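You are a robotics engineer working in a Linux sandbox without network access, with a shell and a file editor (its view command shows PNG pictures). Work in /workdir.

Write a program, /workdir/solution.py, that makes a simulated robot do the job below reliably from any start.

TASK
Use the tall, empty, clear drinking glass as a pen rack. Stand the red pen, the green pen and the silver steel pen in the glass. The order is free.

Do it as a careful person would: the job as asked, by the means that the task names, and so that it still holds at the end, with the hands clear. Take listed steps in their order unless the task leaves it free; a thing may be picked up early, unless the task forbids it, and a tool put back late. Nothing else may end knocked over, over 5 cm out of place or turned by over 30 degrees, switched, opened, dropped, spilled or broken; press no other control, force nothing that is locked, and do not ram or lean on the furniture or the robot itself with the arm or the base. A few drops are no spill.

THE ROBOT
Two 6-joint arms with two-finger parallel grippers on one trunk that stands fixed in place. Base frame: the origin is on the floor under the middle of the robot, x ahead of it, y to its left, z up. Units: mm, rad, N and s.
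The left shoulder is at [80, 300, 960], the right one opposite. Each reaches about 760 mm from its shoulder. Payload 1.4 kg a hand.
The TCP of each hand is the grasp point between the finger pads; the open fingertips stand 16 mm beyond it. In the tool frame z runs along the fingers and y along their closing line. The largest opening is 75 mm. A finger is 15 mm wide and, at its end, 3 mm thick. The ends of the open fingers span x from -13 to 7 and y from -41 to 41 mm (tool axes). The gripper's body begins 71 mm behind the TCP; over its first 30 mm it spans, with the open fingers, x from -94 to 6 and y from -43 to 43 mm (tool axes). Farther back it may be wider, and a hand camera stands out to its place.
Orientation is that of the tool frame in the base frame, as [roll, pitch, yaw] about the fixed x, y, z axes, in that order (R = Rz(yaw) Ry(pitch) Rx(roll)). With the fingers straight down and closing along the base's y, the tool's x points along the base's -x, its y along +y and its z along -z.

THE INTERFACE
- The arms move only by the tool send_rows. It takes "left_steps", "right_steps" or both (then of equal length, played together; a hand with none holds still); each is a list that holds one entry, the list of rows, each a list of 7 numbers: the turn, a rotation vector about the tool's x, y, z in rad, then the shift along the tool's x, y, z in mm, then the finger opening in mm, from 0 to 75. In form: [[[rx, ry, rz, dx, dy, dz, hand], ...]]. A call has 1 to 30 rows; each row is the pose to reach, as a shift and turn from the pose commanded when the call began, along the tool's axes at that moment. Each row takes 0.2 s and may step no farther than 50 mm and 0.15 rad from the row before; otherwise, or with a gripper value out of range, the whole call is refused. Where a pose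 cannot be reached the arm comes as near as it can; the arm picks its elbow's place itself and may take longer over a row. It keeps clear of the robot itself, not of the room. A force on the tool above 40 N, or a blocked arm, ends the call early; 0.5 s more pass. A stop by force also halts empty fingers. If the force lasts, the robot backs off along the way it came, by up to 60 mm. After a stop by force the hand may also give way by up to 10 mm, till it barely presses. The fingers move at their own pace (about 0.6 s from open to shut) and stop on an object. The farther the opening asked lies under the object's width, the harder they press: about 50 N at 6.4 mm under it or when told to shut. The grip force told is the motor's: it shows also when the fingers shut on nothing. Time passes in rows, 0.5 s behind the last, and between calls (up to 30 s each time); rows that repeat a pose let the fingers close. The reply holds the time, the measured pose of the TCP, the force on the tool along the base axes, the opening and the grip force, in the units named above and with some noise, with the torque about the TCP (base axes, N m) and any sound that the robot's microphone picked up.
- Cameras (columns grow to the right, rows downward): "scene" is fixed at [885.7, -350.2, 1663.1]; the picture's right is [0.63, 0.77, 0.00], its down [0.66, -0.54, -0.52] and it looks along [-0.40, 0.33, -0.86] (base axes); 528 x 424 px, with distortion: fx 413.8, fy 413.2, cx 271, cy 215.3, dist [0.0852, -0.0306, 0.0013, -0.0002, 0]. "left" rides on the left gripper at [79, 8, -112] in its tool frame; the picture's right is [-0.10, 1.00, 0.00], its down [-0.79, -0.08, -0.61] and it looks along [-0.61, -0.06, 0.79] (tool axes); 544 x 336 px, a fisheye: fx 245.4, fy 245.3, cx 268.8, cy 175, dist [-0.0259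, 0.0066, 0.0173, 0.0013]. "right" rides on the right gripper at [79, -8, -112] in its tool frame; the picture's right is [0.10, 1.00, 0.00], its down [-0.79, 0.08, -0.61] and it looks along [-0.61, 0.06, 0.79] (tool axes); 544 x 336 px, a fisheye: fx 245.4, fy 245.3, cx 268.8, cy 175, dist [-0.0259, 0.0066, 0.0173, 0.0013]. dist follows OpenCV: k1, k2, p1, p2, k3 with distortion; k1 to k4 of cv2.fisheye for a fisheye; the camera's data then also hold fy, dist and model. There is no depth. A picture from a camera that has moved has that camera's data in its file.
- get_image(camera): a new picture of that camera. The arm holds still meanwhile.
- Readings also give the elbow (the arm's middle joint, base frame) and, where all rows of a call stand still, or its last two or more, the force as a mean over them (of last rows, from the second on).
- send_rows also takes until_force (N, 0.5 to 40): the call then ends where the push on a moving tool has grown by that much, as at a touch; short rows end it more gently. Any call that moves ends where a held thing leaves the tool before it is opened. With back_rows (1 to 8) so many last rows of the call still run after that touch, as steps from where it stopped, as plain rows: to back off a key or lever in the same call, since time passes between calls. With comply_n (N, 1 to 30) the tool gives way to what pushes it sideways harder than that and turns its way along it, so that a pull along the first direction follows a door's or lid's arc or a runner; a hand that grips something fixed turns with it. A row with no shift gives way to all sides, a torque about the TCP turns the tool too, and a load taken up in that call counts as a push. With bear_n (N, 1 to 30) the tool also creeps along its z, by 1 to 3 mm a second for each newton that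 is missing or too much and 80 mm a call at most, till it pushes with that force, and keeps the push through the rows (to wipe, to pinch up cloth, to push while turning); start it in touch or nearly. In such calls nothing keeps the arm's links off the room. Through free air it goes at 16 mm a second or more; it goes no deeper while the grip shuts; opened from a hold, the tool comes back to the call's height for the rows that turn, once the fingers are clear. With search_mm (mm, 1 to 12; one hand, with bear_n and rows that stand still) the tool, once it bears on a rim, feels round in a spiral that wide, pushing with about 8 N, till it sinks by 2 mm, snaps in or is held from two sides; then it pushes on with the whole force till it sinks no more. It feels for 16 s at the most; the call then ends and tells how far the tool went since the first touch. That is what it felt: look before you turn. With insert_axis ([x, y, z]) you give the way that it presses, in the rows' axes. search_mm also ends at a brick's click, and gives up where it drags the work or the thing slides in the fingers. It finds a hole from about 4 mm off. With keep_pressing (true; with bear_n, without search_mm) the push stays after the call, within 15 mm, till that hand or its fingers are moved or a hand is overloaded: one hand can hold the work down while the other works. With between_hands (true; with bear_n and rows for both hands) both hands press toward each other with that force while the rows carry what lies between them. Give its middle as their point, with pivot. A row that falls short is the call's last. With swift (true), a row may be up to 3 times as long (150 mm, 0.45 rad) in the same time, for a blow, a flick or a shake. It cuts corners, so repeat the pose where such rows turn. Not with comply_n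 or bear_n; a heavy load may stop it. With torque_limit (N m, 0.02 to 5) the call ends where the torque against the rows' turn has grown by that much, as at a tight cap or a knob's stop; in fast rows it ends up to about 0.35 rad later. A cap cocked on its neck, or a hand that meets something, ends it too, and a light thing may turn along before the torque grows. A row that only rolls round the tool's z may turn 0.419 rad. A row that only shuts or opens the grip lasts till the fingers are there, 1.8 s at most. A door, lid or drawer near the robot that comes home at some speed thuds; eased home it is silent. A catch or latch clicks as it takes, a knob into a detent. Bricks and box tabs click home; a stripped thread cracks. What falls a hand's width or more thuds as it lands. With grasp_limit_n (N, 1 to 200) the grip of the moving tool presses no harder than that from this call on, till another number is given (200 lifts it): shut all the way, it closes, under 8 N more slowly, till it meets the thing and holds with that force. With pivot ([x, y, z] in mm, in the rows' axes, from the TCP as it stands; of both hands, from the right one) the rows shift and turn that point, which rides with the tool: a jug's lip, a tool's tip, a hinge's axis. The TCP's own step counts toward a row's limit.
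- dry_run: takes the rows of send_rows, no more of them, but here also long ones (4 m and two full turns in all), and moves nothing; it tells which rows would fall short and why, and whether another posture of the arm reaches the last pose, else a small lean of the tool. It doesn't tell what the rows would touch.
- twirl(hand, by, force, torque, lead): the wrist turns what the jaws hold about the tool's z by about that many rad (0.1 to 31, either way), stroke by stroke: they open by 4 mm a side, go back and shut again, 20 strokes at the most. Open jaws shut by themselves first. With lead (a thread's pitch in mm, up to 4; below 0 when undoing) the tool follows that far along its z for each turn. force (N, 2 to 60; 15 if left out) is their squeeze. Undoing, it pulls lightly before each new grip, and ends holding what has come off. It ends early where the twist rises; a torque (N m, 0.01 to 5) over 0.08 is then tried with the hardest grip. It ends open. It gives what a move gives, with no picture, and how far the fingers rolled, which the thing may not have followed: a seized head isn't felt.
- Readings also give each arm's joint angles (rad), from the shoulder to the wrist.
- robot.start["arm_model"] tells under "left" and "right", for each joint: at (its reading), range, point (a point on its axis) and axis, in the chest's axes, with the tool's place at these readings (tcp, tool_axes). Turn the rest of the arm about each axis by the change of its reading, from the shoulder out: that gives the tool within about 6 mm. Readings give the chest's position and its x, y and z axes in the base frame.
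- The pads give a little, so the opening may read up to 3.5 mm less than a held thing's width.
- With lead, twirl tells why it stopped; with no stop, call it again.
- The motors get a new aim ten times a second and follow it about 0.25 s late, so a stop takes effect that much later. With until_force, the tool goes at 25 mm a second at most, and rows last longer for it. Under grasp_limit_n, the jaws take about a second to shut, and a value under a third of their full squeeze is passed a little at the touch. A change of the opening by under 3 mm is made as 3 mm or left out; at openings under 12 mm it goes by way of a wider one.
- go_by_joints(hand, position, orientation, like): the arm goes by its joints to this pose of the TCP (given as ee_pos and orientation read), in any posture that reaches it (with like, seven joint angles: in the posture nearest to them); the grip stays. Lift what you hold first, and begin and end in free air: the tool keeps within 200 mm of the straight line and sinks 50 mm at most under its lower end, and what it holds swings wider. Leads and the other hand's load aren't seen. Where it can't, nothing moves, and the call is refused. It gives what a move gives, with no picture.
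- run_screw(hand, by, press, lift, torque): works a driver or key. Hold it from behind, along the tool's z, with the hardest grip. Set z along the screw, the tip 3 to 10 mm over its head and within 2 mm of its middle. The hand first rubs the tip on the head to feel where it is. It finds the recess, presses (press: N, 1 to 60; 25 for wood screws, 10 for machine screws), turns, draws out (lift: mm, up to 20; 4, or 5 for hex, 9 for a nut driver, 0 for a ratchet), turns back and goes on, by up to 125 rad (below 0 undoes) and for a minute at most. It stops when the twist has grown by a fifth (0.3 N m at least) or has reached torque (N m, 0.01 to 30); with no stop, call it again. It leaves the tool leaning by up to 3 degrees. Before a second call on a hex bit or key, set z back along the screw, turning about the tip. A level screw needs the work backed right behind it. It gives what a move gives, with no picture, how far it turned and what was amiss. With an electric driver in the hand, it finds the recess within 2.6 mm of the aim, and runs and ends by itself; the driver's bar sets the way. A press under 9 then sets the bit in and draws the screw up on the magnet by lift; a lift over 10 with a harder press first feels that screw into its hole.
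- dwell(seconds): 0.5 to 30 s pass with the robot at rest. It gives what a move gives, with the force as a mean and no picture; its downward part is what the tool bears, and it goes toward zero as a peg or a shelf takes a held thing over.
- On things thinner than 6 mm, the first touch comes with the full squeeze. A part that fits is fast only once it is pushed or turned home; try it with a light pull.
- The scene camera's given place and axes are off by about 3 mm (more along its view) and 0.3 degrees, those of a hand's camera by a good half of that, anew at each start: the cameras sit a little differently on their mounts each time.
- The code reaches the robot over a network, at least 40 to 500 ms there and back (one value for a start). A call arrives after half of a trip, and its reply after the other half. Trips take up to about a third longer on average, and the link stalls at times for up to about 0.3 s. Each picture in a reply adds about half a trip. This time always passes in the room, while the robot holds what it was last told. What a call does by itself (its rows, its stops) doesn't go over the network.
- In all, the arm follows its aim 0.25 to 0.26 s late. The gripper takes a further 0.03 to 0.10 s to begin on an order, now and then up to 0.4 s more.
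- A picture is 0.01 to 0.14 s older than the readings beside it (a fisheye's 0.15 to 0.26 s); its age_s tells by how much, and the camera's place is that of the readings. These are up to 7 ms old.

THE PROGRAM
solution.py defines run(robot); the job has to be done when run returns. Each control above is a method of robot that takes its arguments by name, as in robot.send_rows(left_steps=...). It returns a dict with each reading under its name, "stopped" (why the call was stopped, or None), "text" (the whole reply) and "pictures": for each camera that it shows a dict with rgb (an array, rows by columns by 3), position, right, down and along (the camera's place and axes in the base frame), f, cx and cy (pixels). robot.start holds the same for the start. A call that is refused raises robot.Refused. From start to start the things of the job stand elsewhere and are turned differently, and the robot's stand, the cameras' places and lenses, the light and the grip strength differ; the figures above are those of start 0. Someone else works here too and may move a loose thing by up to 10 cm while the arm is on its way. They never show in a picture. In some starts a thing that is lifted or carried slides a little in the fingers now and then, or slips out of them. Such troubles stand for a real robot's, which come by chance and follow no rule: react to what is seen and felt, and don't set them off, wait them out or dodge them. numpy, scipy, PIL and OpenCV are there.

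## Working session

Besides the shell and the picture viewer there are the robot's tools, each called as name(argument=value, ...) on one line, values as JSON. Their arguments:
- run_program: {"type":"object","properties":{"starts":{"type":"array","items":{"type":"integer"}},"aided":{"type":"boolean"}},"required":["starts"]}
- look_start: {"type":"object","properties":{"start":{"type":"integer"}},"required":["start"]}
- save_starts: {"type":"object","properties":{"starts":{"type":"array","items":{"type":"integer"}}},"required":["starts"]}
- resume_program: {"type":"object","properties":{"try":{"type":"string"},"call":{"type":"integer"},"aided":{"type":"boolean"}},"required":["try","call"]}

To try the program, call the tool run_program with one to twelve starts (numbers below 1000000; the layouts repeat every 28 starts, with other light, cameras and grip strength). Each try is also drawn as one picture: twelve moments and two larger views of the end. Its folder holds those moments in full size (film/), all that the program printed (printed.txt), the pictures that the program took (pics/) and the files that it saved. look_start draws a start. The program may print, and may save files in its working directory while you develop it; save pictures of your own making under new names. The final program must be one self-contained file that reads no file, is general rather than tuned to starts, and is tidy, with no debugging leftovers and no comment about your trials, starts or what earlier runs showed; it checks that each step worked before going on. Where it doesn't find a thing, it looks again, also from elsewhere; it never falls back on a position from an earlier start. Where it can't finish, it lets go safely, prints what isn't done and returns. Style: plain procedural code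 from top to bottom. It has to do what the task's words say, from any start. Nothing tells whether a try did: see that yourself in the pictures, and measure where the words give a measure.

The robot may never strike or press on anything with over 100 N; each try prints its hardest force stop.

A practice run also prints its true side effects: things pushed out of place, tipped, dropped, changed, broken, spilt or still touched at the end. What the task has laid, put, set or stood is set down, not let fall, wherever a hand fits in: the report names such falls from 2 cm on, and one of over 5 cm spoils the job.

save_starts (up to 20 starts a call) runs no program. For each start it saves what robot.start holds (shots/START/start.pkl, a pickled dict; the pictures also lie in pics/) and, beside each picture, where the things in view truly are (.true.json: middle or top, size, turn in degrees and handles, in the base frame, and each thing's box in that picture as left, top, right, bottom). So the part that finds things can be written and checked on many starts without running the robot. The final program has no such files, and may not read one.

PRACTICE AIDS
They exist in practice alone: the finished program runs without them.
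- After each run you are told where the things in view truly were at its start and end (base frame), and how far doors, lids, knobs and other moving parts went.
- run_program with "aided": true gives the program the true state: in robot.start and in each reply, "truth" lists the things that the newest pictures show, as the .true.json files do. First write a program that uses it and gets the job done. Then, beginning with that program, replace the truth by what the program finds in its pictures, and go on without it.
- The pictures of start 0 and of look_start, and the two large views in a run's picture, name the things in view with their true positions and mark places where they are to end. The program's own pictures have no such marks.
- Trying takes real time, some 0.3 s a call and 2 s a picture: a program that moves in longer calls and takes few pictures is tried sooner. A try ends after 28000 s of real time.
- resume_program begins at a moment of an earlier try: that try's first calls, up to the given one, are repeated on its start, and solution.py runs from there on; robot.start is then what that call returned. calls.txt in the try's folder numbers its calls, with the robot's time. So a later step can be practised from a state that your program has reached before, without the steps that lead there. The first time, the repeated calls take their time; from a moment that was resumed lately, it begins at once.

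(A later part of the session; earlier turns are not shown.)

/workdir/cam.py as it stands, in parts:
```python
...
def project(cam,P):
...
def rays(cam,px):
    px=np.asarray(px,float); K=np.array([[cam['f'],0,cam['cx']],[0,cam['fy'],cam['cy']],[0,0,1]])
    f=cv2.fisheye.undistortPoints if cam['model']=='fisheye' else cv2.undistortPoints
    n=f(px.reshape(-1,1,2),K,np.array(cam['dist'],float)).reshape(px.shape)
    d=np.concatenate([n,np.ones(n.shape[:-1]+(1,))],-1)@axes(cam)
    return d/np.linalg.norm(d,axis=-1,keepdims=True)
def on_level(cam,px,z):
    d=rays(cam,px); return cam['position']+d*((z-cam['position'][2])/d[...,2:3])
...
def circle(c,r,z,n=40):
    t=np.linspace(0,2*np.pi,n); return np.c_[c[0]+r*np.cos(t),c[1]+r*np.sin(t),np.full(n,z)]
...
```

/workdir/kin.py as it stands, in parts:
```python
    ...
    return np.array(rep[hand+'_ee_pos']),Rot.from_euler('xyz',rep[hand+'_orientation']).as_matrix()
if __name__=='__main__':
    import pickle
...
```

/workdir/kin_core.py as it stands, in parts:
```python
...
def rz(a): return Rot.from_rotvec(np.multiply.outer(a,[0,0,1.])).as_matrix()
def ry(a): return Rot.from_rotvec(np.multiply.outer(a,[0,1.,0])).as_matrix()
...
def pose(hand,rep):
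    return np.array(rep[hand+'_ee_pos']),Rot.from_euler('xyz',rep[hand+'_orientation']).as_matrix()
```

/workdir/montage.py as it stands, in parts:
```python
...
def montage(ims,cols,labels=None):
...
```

View /workdir/tmp/m1.png

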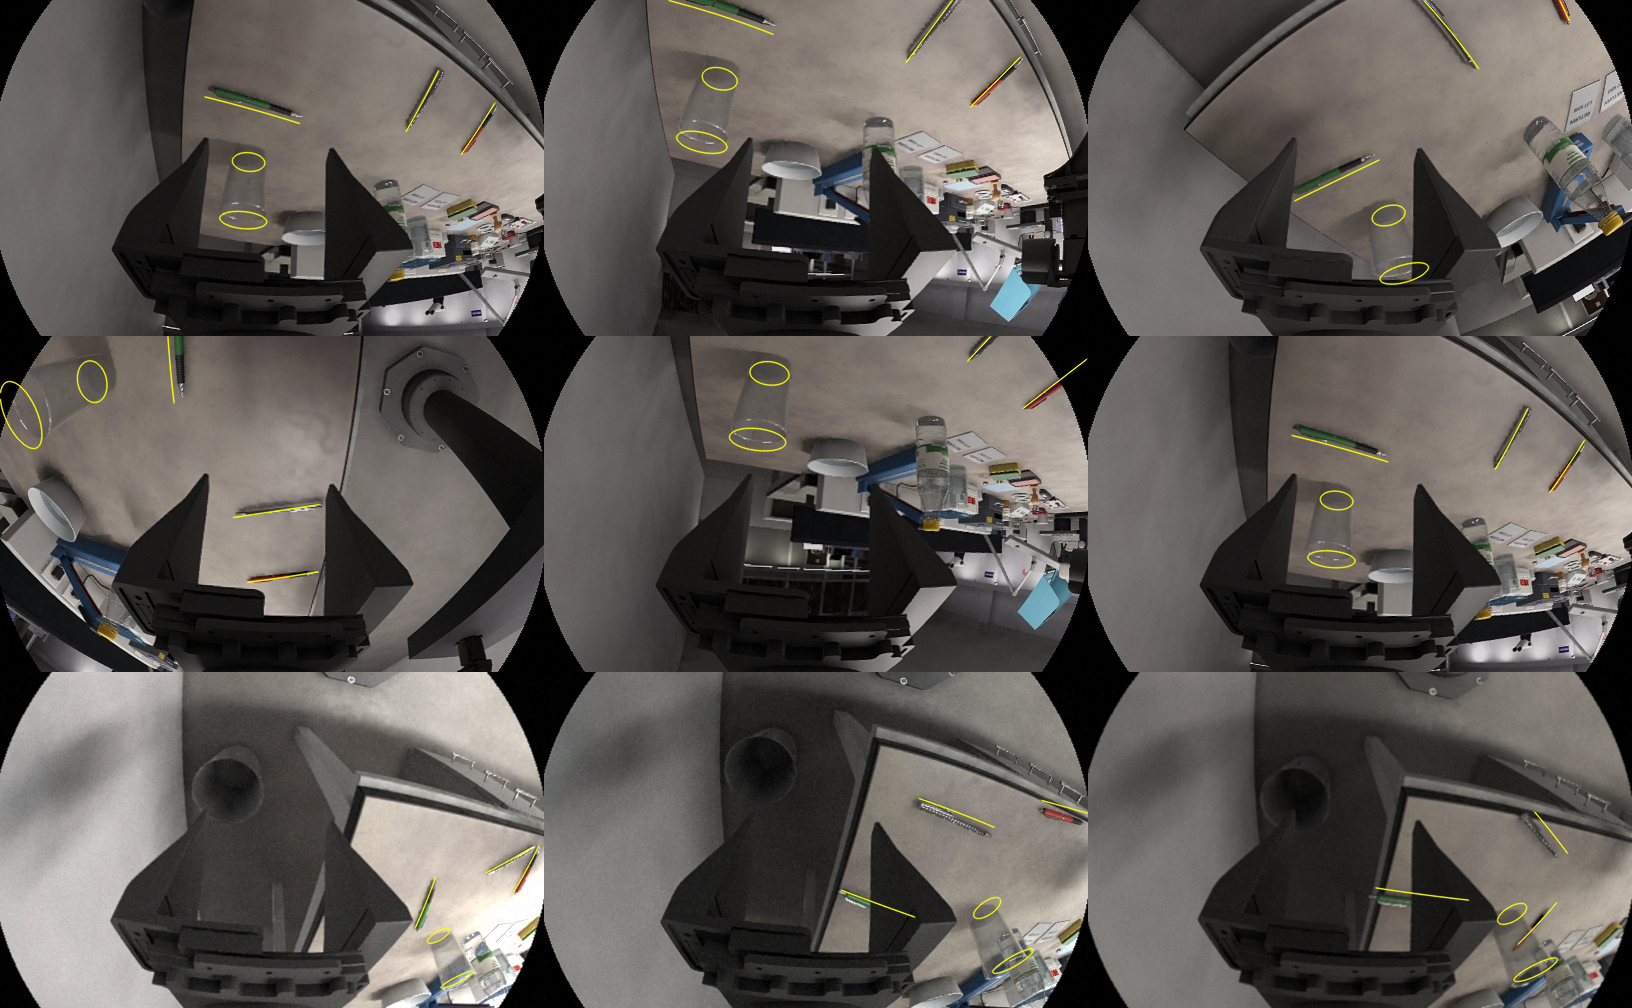

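```bash
cd /workdir; cat > tmp/pnp.py <<'E'
import sys; sys.path.insert(0,'.')
import pickle,json,itertools
from cam import *; from kin import *
from scipy.optimize import least_squares
def corners(t):
    a=np.radians(t['yaw']); c=np.array(list(itertools.product([-.5,.5],repeat=3)))*t['size']
    return t['centre']+c@rz(a).T
def moved(c,x,about):
    R=Rot.from_rotvec(x[:3]).as_matrix(); d=dict(c); d['position']=about+R@(c['position']-about)+x[3:]
    for k in ['right','down','along']: d[k]=R@c[k]
    return d
out={'left':[],'right':[],'scene':[]}
for s in range(40):
    d=pickle.load(open(f'shots/{s}/start.pkl','rb'))
    for h in out:
        c=d['pictures'][h]; T=[t for t in json.load(open(f'shots/{s}/pics/000_{h}.true.json'))['things'] if 'size' in t and 'drawer' not in t['name']]
        if len(T)<4: continue
        about=np.array(d[h+'_ee_pos']) if h!='scene' else np.array([600,0,780.])
        def res(x):
            cc=moved(c,x,about); r=[]
            for t in T:
                p=project(cc,corners(t)); r+=list(np.r_[p.min(0),p.max(0)]-t['box'])
            return np.array(r)
        o=least_squares(res,np.zeros(6),loss='soft_l1',x_scale=[.01]*3+[5]*3)
        out[h].append(np.r_[np.degrees(o.x[:3]),o.x[3:],np.median(abs(o.fun))])
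np.set_printoptions(suppress=True,precision=1,linewidth=150)
for h in out:
    a=np.array(out[h]); print(h,len(a),'mean',a.mean(0),'sd',a.std(0),'max',abs(a).max(0)); print(a[:8])
E
python3 tmp/pnp.py
```

```text
Traceback (most recent call last):
  File "/workdir/tmp/pnp.py", line 24, in <module>
    o=least_squares(res,np.zeros(6),loss='soft_l1',x_scale=[.01]*3+[5]*3)
  File "/workdir/tmp/pnp.py", line 22, in res
    p=project(cc,corners(t)); r+=list(np.r_[p.min(0),p.max(0)]-t['box'])
                                                               ~^^^^^^^
KeyError: 'box'
```

```bash
cd /workdir; sed -i "s/if 'size' in t and/if 'size' in t and 'box' in t and/" tmp/pnp.py; python3 tmp/pnp.py; cat shots/3/pics/000_left.true.json | cut -c1-900
```

```text
left 37 mean [ 1.9  0.3  0.8 -9.4 -1.7  9.9  2.1] sd [ 2.2  2.8  1.9 10.1  8.  13.7  1.1] max [ 7.7  6.4  4.9 35.6 26.5 53.7  5.6]
[[  2.3   4.3  -0.2 -12.9  -1.   16.7   4.1]
 [  2.6   6.4   2.4 -10.   -2.6  36.1   0.6]
 [ -1.4   1.7  -0.2  -2.    1.3 -10.6   2.2]
 [  3.8  -0.6   1.6   7.1  -7.6  14.2   0.8]
 [  4.3  -1.2  -3.6  -6.4  -2.1  12.1   1.4]
 [ -2.4  -1.1  -0.4  -3.8   4.2  -9.7   1.5]
 [  1.2  -3.   -0.8   7.9   1.2   3.5   2.7]
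 [ -0.4  -2.3   2.4 -14.   -0.3   2.7   1.1]]
right 40 mean [-0.3  0.6 -0.1 -4.1 -2.2  4.6  2. ] sd [ 1.3  2.5  3.   9.5 10.9 15.4  0.6] max [ 4.2  5.2  7.  41.1 53.4 85.   4.1]
[[ -1.1  -1.7   0.9  -4.1   0.8   7.    1.4]
 [ -0.2   2.   -0.8  -0.5   4.9   0.6   2.3]
 [ -0.3   1.3   2.   -1.6  -3.3   1.9   2.5]
 [  2.1   5.1   0.8  -3.5   2.1   3.    1.7]
 [ -1.6   1.   -0.2 -19.6  -9.4  16.8   1.9]
 [  0.9  -1.4  -0.1  -6.3  -4.3  -2.5   1.8]
 [ -1.    1.   -2.9  -9.1   2.6  -0.9   2. ]
 [  0.8  -4.4  -5.2   0.5  -0.5   1.1   1.4]]
scene 40 mean [-0.5  0.2  0.2  9.  -5.3 22.3  2. ] sd [ 1.6  1.6  1.1 10.9 11.8 16.9  0.8] max [ 4.2  4.4  4.  49.5 33.6 85.3  4.3]
[[ -1.8   0.1   0.5  10.   -3.4  18.    2. ]
 [ -0.4   1.2   0.4   3.4  -5.6   3.7   1.8]
 [  2.7  -3.2  -3.9  49.5  -6.2  63.2   2.5]
 [  4.1  -4.4  -1.5  25.4  27.8  85.3   2.9]
 [ -2.2   0.8   1.    6.5 -12.4  18.5   1. ]
 [ -1.3  -0.2   0.7  12.7 -10.   14.2   1.2]
 [ -1.9   0.4   1.    7.8  -8.7  18.5   3.3]
 [  0.   -2.    0.3   5.8   1.   14.4   2.8]]
{"time_s": 0.0, "things": [{"name": "pen", "centre": [642.0, 87.0, 785.0], "size": [142.0, 12.0, 10.0], "yaw": 178.0, "tilt": 0, "foot_top_z": [780.0, 790.0]}, {"name": "drinking glass", "centre": [605.0, -7.0, 838.0], "size": [78.0, 76.0, 115.0], "yaw": 37.0, "tilt": 0, "foot_top_z": [780.0, 895.0], "box": [55, 220, 135, 312]}, {"name": "pen", "centre": [551.0, -197.0, 785.0], "size": [142.0, 12.0, 10.0], "yaw": 83.0, "tilt": 0, "foot_top_z": [780.0, 790.0], "box": [13, 213, 54, 225]}, {"name": "steel pen", "centre": [432.0, -39.0, 785.0], "size": [124.0, 12.0, 10.0], "yaw": 65.0, "tilt": 0, "foot_top_z": [780.0, 790.0], "box": [12, 146, 73, 176]}, {"name": "water bottle", "centre": [720.0, 200.0, 886.0], "size": [64.0, 64.0, 213.0], "yaw": -90.0, "tilt": 0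, "foot_top_z": [780.0, 993.0], "box": [200, 262, 251, 380]}, {"name": "foil pouch", "centre": [730.0, 330.0, 782.0], "size": [85.0,
```

```bash
cd /workdir; cat > tmp/handview.py <<'E'
import sys; sys.path.insert(0,'.')
import pickle,json,itertools
from cam import *; from kin import *; from montage import montage
def view(c,P,R,yplane=0):
    # rectify onto the tool's x-z plane
    xs=np.arange(-190,130,0.625); zs=np.arange(-290,40,0.625); X,Z=np.meshgrid(xs,zs)
    pts=P+np.stack([X,0*X+yplane,Z],-1)@R.T; m=project(c,pts).astype(np.float32)
    im=cv2.remap(c['rgb'][...,::-1].copy(),m[...,0],m[...,1],cv2.INTER_CUBIC); im=(255*(im/255.)**0.55).astype(np.uint8)
    for x in range(-150,130,50):
        u=int((x+190)/0.625); cv2.putText(im,str(x),(u-10,520),0,0.4,(0,0,255))
        for z in range(-250,40,50): cv2.circle(im,(u,int((z+290)/0.625)),2,(0,255,255),-1)
    for z in range(-250,40,50): cv2.putText(im,str(z),(2,int((z+290)/0.625)),0,0.4,(0,0,255))
    return im
ims=[];lab=[]
for s,h in [(13,'left'),(35,'left'),(21,'right'),(31,'right')]:
    d=pickle.load(open(f'shots/{s}/start.pkl','rb')); P,R=pose(h,d); c=d['pictures']['scene']
    ims.append(view(c,P,R)); v=R.T@(P-c['position']); lab.append(str((v/np.linalg.norm(v)).round(2)))
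L=pickle.load(open('runs/003_start0/log.pkl','rb'))
P,R=np.array([560,130,1130.]),rz(-0.1)@ry(np.pi/2)
c=L[13][1]['pictures']['right']; ims.append(view(c,P,R)); lab.append('hand cam')
c=L[16][1]['pictures']['scene']; ims.append(view(c,P,R@rz(np.pi/2))); lab.append('scene roll')
cv2.imwrite('tmp/m1.png',montage(ims,3,lab))
E
python3 tmp/handview.py
```

```text
(no output)
```

View /workdir/tmp/m1.png

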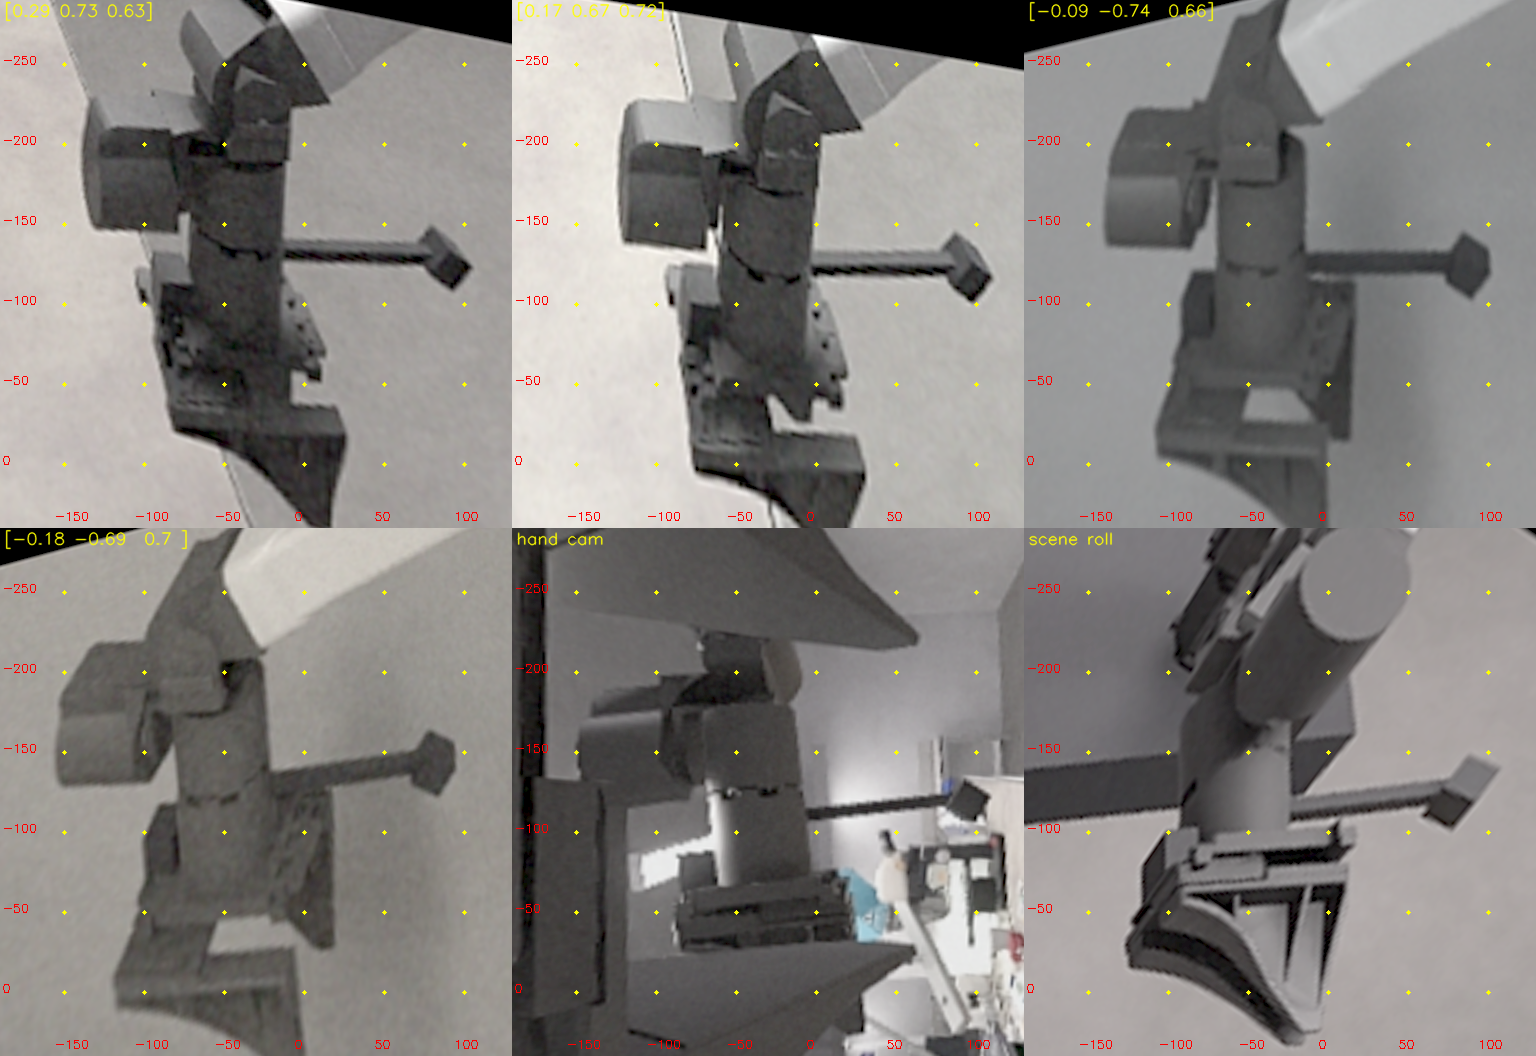

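```bash
cd /workdir; cat > tmp/ortho.py <<'E'
import sys; sys.path.insert(0,'.')
import pickle,json
from cam import *; from montage import montage
ims=[];lab=[]
for s in map(int,sys.argv[1:]):
    d=pickle.load(open(f'shots/{s}/start.pkl','rb')); c=d['pictures']['scene']
    xs=np.arange(250,950,2.5); ys=np.arange(-450,550,2.5); Y,X=np.meshgrid(ys,xs)
    m=project(c,np.stack([X,Y,0*X+780],-1)).astype(np.float32)
    im=cv2.remap(c['rgb'][...,::-1].copy(),m[...,0],m[...,1],cv2.INTER_LINEAR)
    for x in range(300,950,100):
        for y in range(-400,550,100): cv2.circle(im,(int((y+450)/2.5),int((x-250)/2.5)),2 if y else 3,(0,255,255),-1)
    ims.append(im); lab.append(s)
cv2.imwrite('tmp/m1.png',montage(ims,4,lab))
E
python3 tmp/ortho.py 0 1 2 3 4 5 8 12 14 16 20 21 22 24 27 31
python3 - <<'E'
import pickle,numpy as np
from cam import *; from kin import *
d=pickle.load(open('/workdir/shots/0/start.pkl','rb')); c=d['pictures']['right']; P,R=pose('right',d)
for px in [(113,245),(206,139),(412,247),(333,149),(198,248),(326,250),(385,210)]:
    r=R.T@rays(c,px); o=R.T@(c['position']-P); print(px,(o+r*(6-o[0])/r[0]).round(1))
print('wall foot',on_level(c,[(166,60),(172,160)],0))
d=pickle.load(open('/workdir/shots/2/start.pkl','rb')); c=d['pictures']['right']; print('wall foot',on_level(c,[(178,60),(180,160)],0))
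c=d['pictures']['scene']; print(on_level(c,[(180,160),(70,410)],0))
E
```

```text
(113, 245) [  6.  -59.3 -67.3]
(206, 139) [  6.  -37.4  14. ]
(412, 247) [  6.   62.8 -59.8]
(333, 149) [ 6.  40.3 14.7]
(198, 248) [  6.  -25.3 -62.4]
(326, 250) [  6.   21.9 -59.9]
(385, 210) [  6.   56.5 -37. ]
wall foot [[ 517.52632025 -725.36524932    0.        ]
 [1035.98512619 -737.72514725    0.        ]]
wall foot [[ 525.0747006  -674.13553274    0.        ]
 [1041.41842054 -699.00134073    0.        ]]
[[-942.26054421 -907.46372272    0.        ]
 [ 330.64917626 -710.39971073    0.        ]]
```

View /workdir/tmp/m1.png

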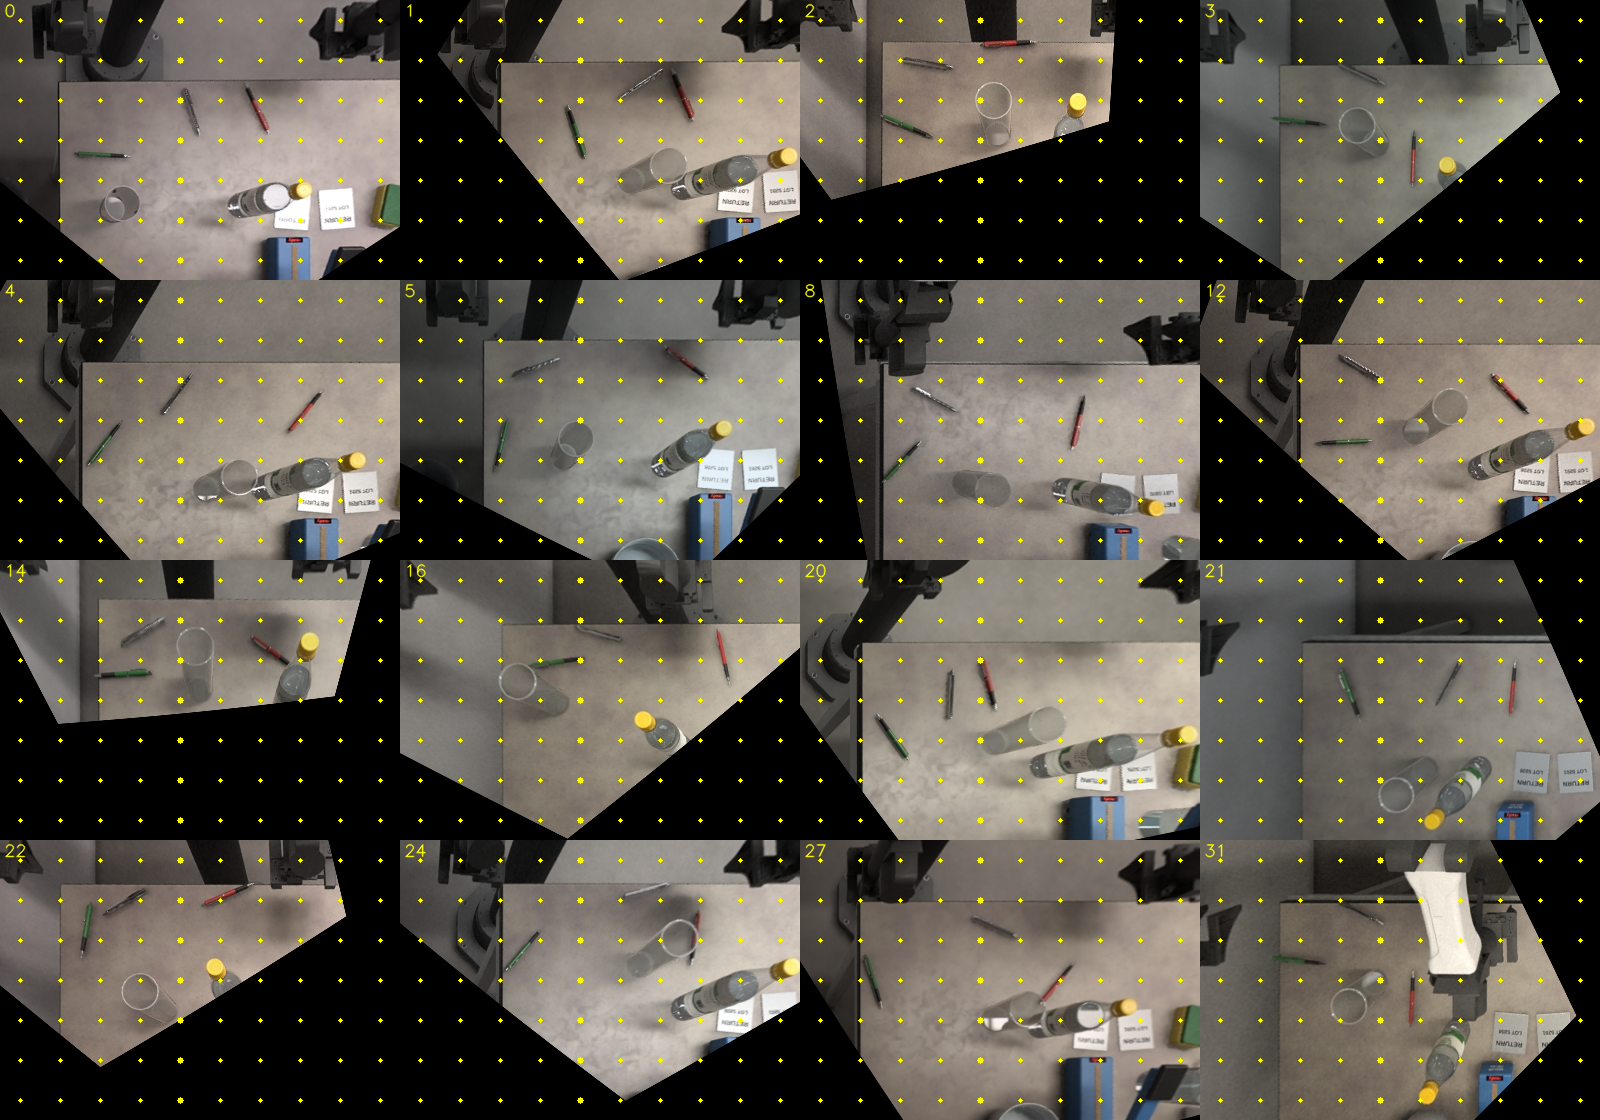

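```bash
cd /workdir; cat > layouts.py <<'E'
import json,numpy as np
BOT={4:(770,200),12:(720,250),21:(770,250)}
def layout(s):
    T=json.load(open(f'/workdir/shots/{s%28}/pics/000_scene.true.json'))['things']
    pens=[t for t in T if t['name'].endswith('pen')]
    g=[t for t in T if 'glass' in t['name']][0]['centre'][:2]
    b=[t['centre'][:2] for t in T if 'bottle' in t['name']]; b=b[0] if b else BOT[s%28]
    names=['red','green','steel']
    return dict(glass=np.array(g),bottle=np.array(b,float),edges=(b[0]-320,b[1]-450),pens={n:(np.array(t['centre'][:2]),np.radians(t['yaw']),t['size'][0]) for n,t in zip(names,pens)})
E
cat > plan0.py <<'E'
import numpy as np, itertools
from layouts import layout
SIDE={'left':1.0,'right':-1.0}
UPPER,FORE,BEND,LINK=264.0,252.2,0.2402,74.0
REACH=np.array([44.0,0.0,166.3]); PINCH=np.array([0,0,10.5])
LOW=np.array([-1.6,-1.4,0.24,-1.536,-1.536,-2.059]); HIGH=np.array([1.6,2.059,3.0,1.536,1.536,2.059])
def turn(axis,a):
    a=np.asarray(a,float); R=np.zeros(a.shape+(3,3)); i,j=(axis+1)%3,(axis+2)%3
    R[...,axis,axis]=1; R[...,i,i]=R[...,j,j]=np.cos(a); R[...,j,i]=np.sin(a); R[...,i,j]=-np.sin(a); return R
def ik(hand,P,R):
    W=P-R@REACH
    dx,dy=W[...,0]-60,W[...,1]-300*SIDE[hand]
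    a=np.arctan2(dy,dx); M=turn(2,-a)@R
    t=np.mod(np.arctan2(M[...,0,2],M[...,2,2]),2*np.pi); y=-np.arcsin(np.clip(M[...,1,2],-1,1)); r=np.arctan2(M[...,1,0],M[...,1,1])
    u=np.hypot(dx,dy)-20-LINK*np.sin(t); v=W[...,2]-960-LINK*np.cos(t)
    d=np.hypot(u,v); c=(d*d-UPPER**2-FORE**2)/(2*UPPER*FORE)
    b=np.arccos(np.clip(c,-1,1)); s=np.arctan2(u,v)-np.arctan2(FORE*np.sin(b),UPPER+FORE*np.cos(b))
    q=np.stack([a,s,b+BEND,t-s-b-BEND,y,r],-1)
    room=np.minimum(np.minimum(q-LOW,HIGH-q).min(-1)*150,UPPER+FORE-d)
    return q,room
BALLS=np.array([(x,k*y,z,r) for x,y,z,r in [(-8,18,-20,14),(-32,18,-38,15),(-3,30,-55,10),(-45,30,-58,12),(-84,30,-62,10),(-4,33,-88,12),(-84,33,-88,12)] for k in (-1,1)]+[(-44,0,-120,33),(-44,0,-166,36),(87,0,-122,24),(40,0,-120,10)],float)
def balls(hand,q):
    a,s,e,p,y,r=np.moveaxis(q,-1,0); A=turn(2,a); up=lambda t,l:(A@turn(1,t))[...,2]*l
    E=np.array([60,300*SIDE[hand],960])+A[...,0]*20+up(s,UPPER); J=E+up(s+e-BEND,FORE); R5=A@turn(1,s+e+p); W=J+R5[...,2]*LINK
    R=R5@turn(0,y)@turn(2,r); P=W+R@REACH
    C=np.concatenate([P[...,None,:]+BALLS[:,:3]@np.swapaxes(R,-1,-2),np.stack([W-62*R5[...,0],J,0.7*J+0.3*E],-2)],-2)
    return C,np.r_[BALLS[:,3],42,48,38]
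def clear(C,r,posts):
    d=np.full(C.shape[:-1],1e3)
    for c,rad,top in posts:
        a=np.linalg.norm(C[...,:2]-c,axis=-1)-rad; b=C[...,2]-top
        d=np.minimum(d,np.hypot(np.maximum(a,0),np.maximum(b,0))+np.minimum(np.maximum(a,b),0))
    return (d-r).min(-1),(C[...,2]-780-r).min(-1)
def grasp(spot,yaw,lean,roll):
    R=turn(2,yaw)@turn(0,np.pi+roll)@turn(1,lean)
    return np.concatenate([spot,np.full(spot.shape[:-1]+(1,),785.)],-1)-R@PINCH,R
def grid(*a): return [g.ravel() for g in np.meshgrid(*a,indexing='ij')]
def unit(a): return np.stack([np.cos(a),np.sin(a)],-1)
D=np.radians
def ok_grasp(hand,spot,yaw,lean,roll,L,posts):
    P,R=grasp(spot,yaw,lean,roll); q,room=ik(hand,P,R); q2,room2=ik(hand,P+[0,0,30]-15*R[...,2],R)
    c,t=clear(*balls(hand,q),posts)
    return (np.minimum(room,room2)>8)&(c>12)&(t>10)&(spot[:,0]>L['edges'][0]+8)&(spot[:,1]>L['edges'][1]+8)
def insertable(hand,L,a,psi):
    g=L['glass']; az=np.arctan2(g[1]-300*SIDE[hand],g[0]-60); ok=True
    R=turn(2,az)@turn(1,np.pi/2+a-psi); d=R@[np.cos(a),0,np.sin(a)]
    for z in (925,792):
        P=np.r_[g,z]-120*d-R@PINCH; q,room=ik(hand,P,R); c,t=clear(*balls(hand,q),[(L['bottle'],33,996)])
        ok&=(room>8)&(c>15)&(t>10)
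    return ok
if __name__=='__main__':
  for s in range(28):
    L=layout(s); posts=[(L['glass'],42,925),(L['bottle'],33,996)]
    amax={h:max([a for a in range(-10,40,5) if insertable(h,L,D(a),D(8))],default=None) for h in SIDE}
    out=[]
    for n,(c,yaw,ln) in L['pens'].items():
        best=[];anyg=[]
        for h in SIDE:
            e,a,r=grid([0,np.pi],D(np.arange(-10,36,5)),D(np.arange(-15,16,5)))
            ok=ok_grasp(h,c-unit(yaw+e)*(ln/2-22),yaw+e,a,r,L,posts)&(a<=D(amax[h] if amax[h] is not None else -99)+1e-6)
            best+=[(abs(np.degrees(rr))*2+max(0,20-np.degrees(aa)),h[0],round(np.degrees(aa)),round(np.degrees(rr))) for aa,rr in zip(a[ok],r[ok])]
            e,a,r,o=grid([0,np.pi],D(np.arange(-45,36,5)),D(np.arange(-25,26,5)),[-45,-22,0,22,45])
            ok=ok_grasp(h,c-unit(yaw+e)*o[:,None],yaw+e,a,r,L,posts)
            anyg+=[(abs(np.degrees(rr))*3+abs(np.degrees(aa)),h[0],round(np.degrees(aa)),round(np.degrees(rr)),int(oo)) for aa,rr,oo in zip(a[ok],r[ok],o[ok])]
        out.append(n[0]+':'+(str(min(best)[1:]) if best else 'ANY'+str(min(anyg)[1:]) if anyg else 'NONE').replace(' ','').ljust(22))
    print(str(s).ljust(2),str(list(amax.values())).ljust(13),*out)
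E
python3 plan0.py
```

```text
0  [None, 25]    r:ANY('l',0,0,-45)       g:('r',20,-15)           s:ANY('l',-15,0,-45)    
1  [35, 10]      r:('l',-5,0)             g:ANY('r',-20,0,-45)     s:('l',0,0)             
2  [35, 35]      r:('l',20,0)             g:('r',20,0)             s:('r',20,0)            
3  [35, 35]      r:ANY('l',-30,0,-22)     g:('r',-5,5)             s:('l',25,0)            
4  [15, None]    r:ANY('l',-5,0,-45)      g:ANY('r',-35,0,-45)     s:ANY('l',-15,0,-45)    
5  [25, 35]      r:('l',20,0)             g:ANY('r',-25,0,-45)     s:('r',20,0)            
6  [25, 35]      r:('r',10,15)            g:ANY('r',-5,0,-45)      s:('r',20,0)            
7  [30, 35]      r:('l',20,0)             g:('r',0,-15)            s:('l',20,0)            
8  [10, 20]      r:ANY('l',-10,0,-45)     g:ANY('r',-45,-5,-45)    s:('r',-10,15)          
9  [35, 35]      r:('l',-10,10)           g:ANY('r',-10,0,-45)     s:('l',20,-15)          
10 [35, 35]      r:('l',15,-10)           g:ANY('r',-5,0,-45)      s:('r',20,0)            
11 [35, 30]      r:('l',20,0)             g:('r',20,0)             s:('r',20,0)            
12 [35, 35]      r:('l',-10,5)            g:ANY('r',5,-20,45)      s:('l',5,5)             
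13 [35, 35]      r:('l',20,0)             g:ANY('r',-15,0,-45)     s:('l',20,0)            
14 [35, 35]      r:('l',20,0)             g:('r',20,0)             s:('r',20,0)            
15 [35, 35]      r:('l',25,0)             g:('r',20,0)             s:('l',10,0)            
16 [35, 35]      r:('l',-5,0)             g:('r',20,0)             s:('l',20,0)            
17 [20, 35]      r:('l',-5,0)             g:ANY('r',0,0,-45)       s:('l',20,0)            
18 [25, 25]      r:ANY('l',-20,0,-45)     g:ANY('r',-25,0,-45)     s:('r',20,0)            
19 [30, 5]       r:('l',20,0)             g:ANY('r',-25,0,-45)     s:('l',20,0)            
20 [30, 25]      r:ANY('r',-20,0,-45)     g:ANY('r',-35,0,-45)     s:ANY('r',-15,0,-45)    
21 [20, None]    r:ANY('l',0,0,-45)       g:('l',20,-15)           s:ANY('l',-5,0,-45)     
22 [30, 35]      r:('r',20,0)             g:('r',0,0)              s:('r',20,0)            
23 [25, 30]      r:('l',-10,0)            g:('r',-10,-5)           s:('l',20,0)            
24 [35, 35]      r:ANY('l',0,0,-45)       g:('r',20,0)             s:('l',20,0)            
25 [35, 35]      r:('l',20,0)             g:ANY('r',-40,0,-45)     s:('r',20,-5)           
26 [25, 25]      r:('l',20,0)             g:('r',-10,10)           s:('l',20,0)            
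27 [30, 25]      r:ANY('l',-15,0,-45)     g:ANY('r',-10,0,-45)     s:('l',20,0)            
```

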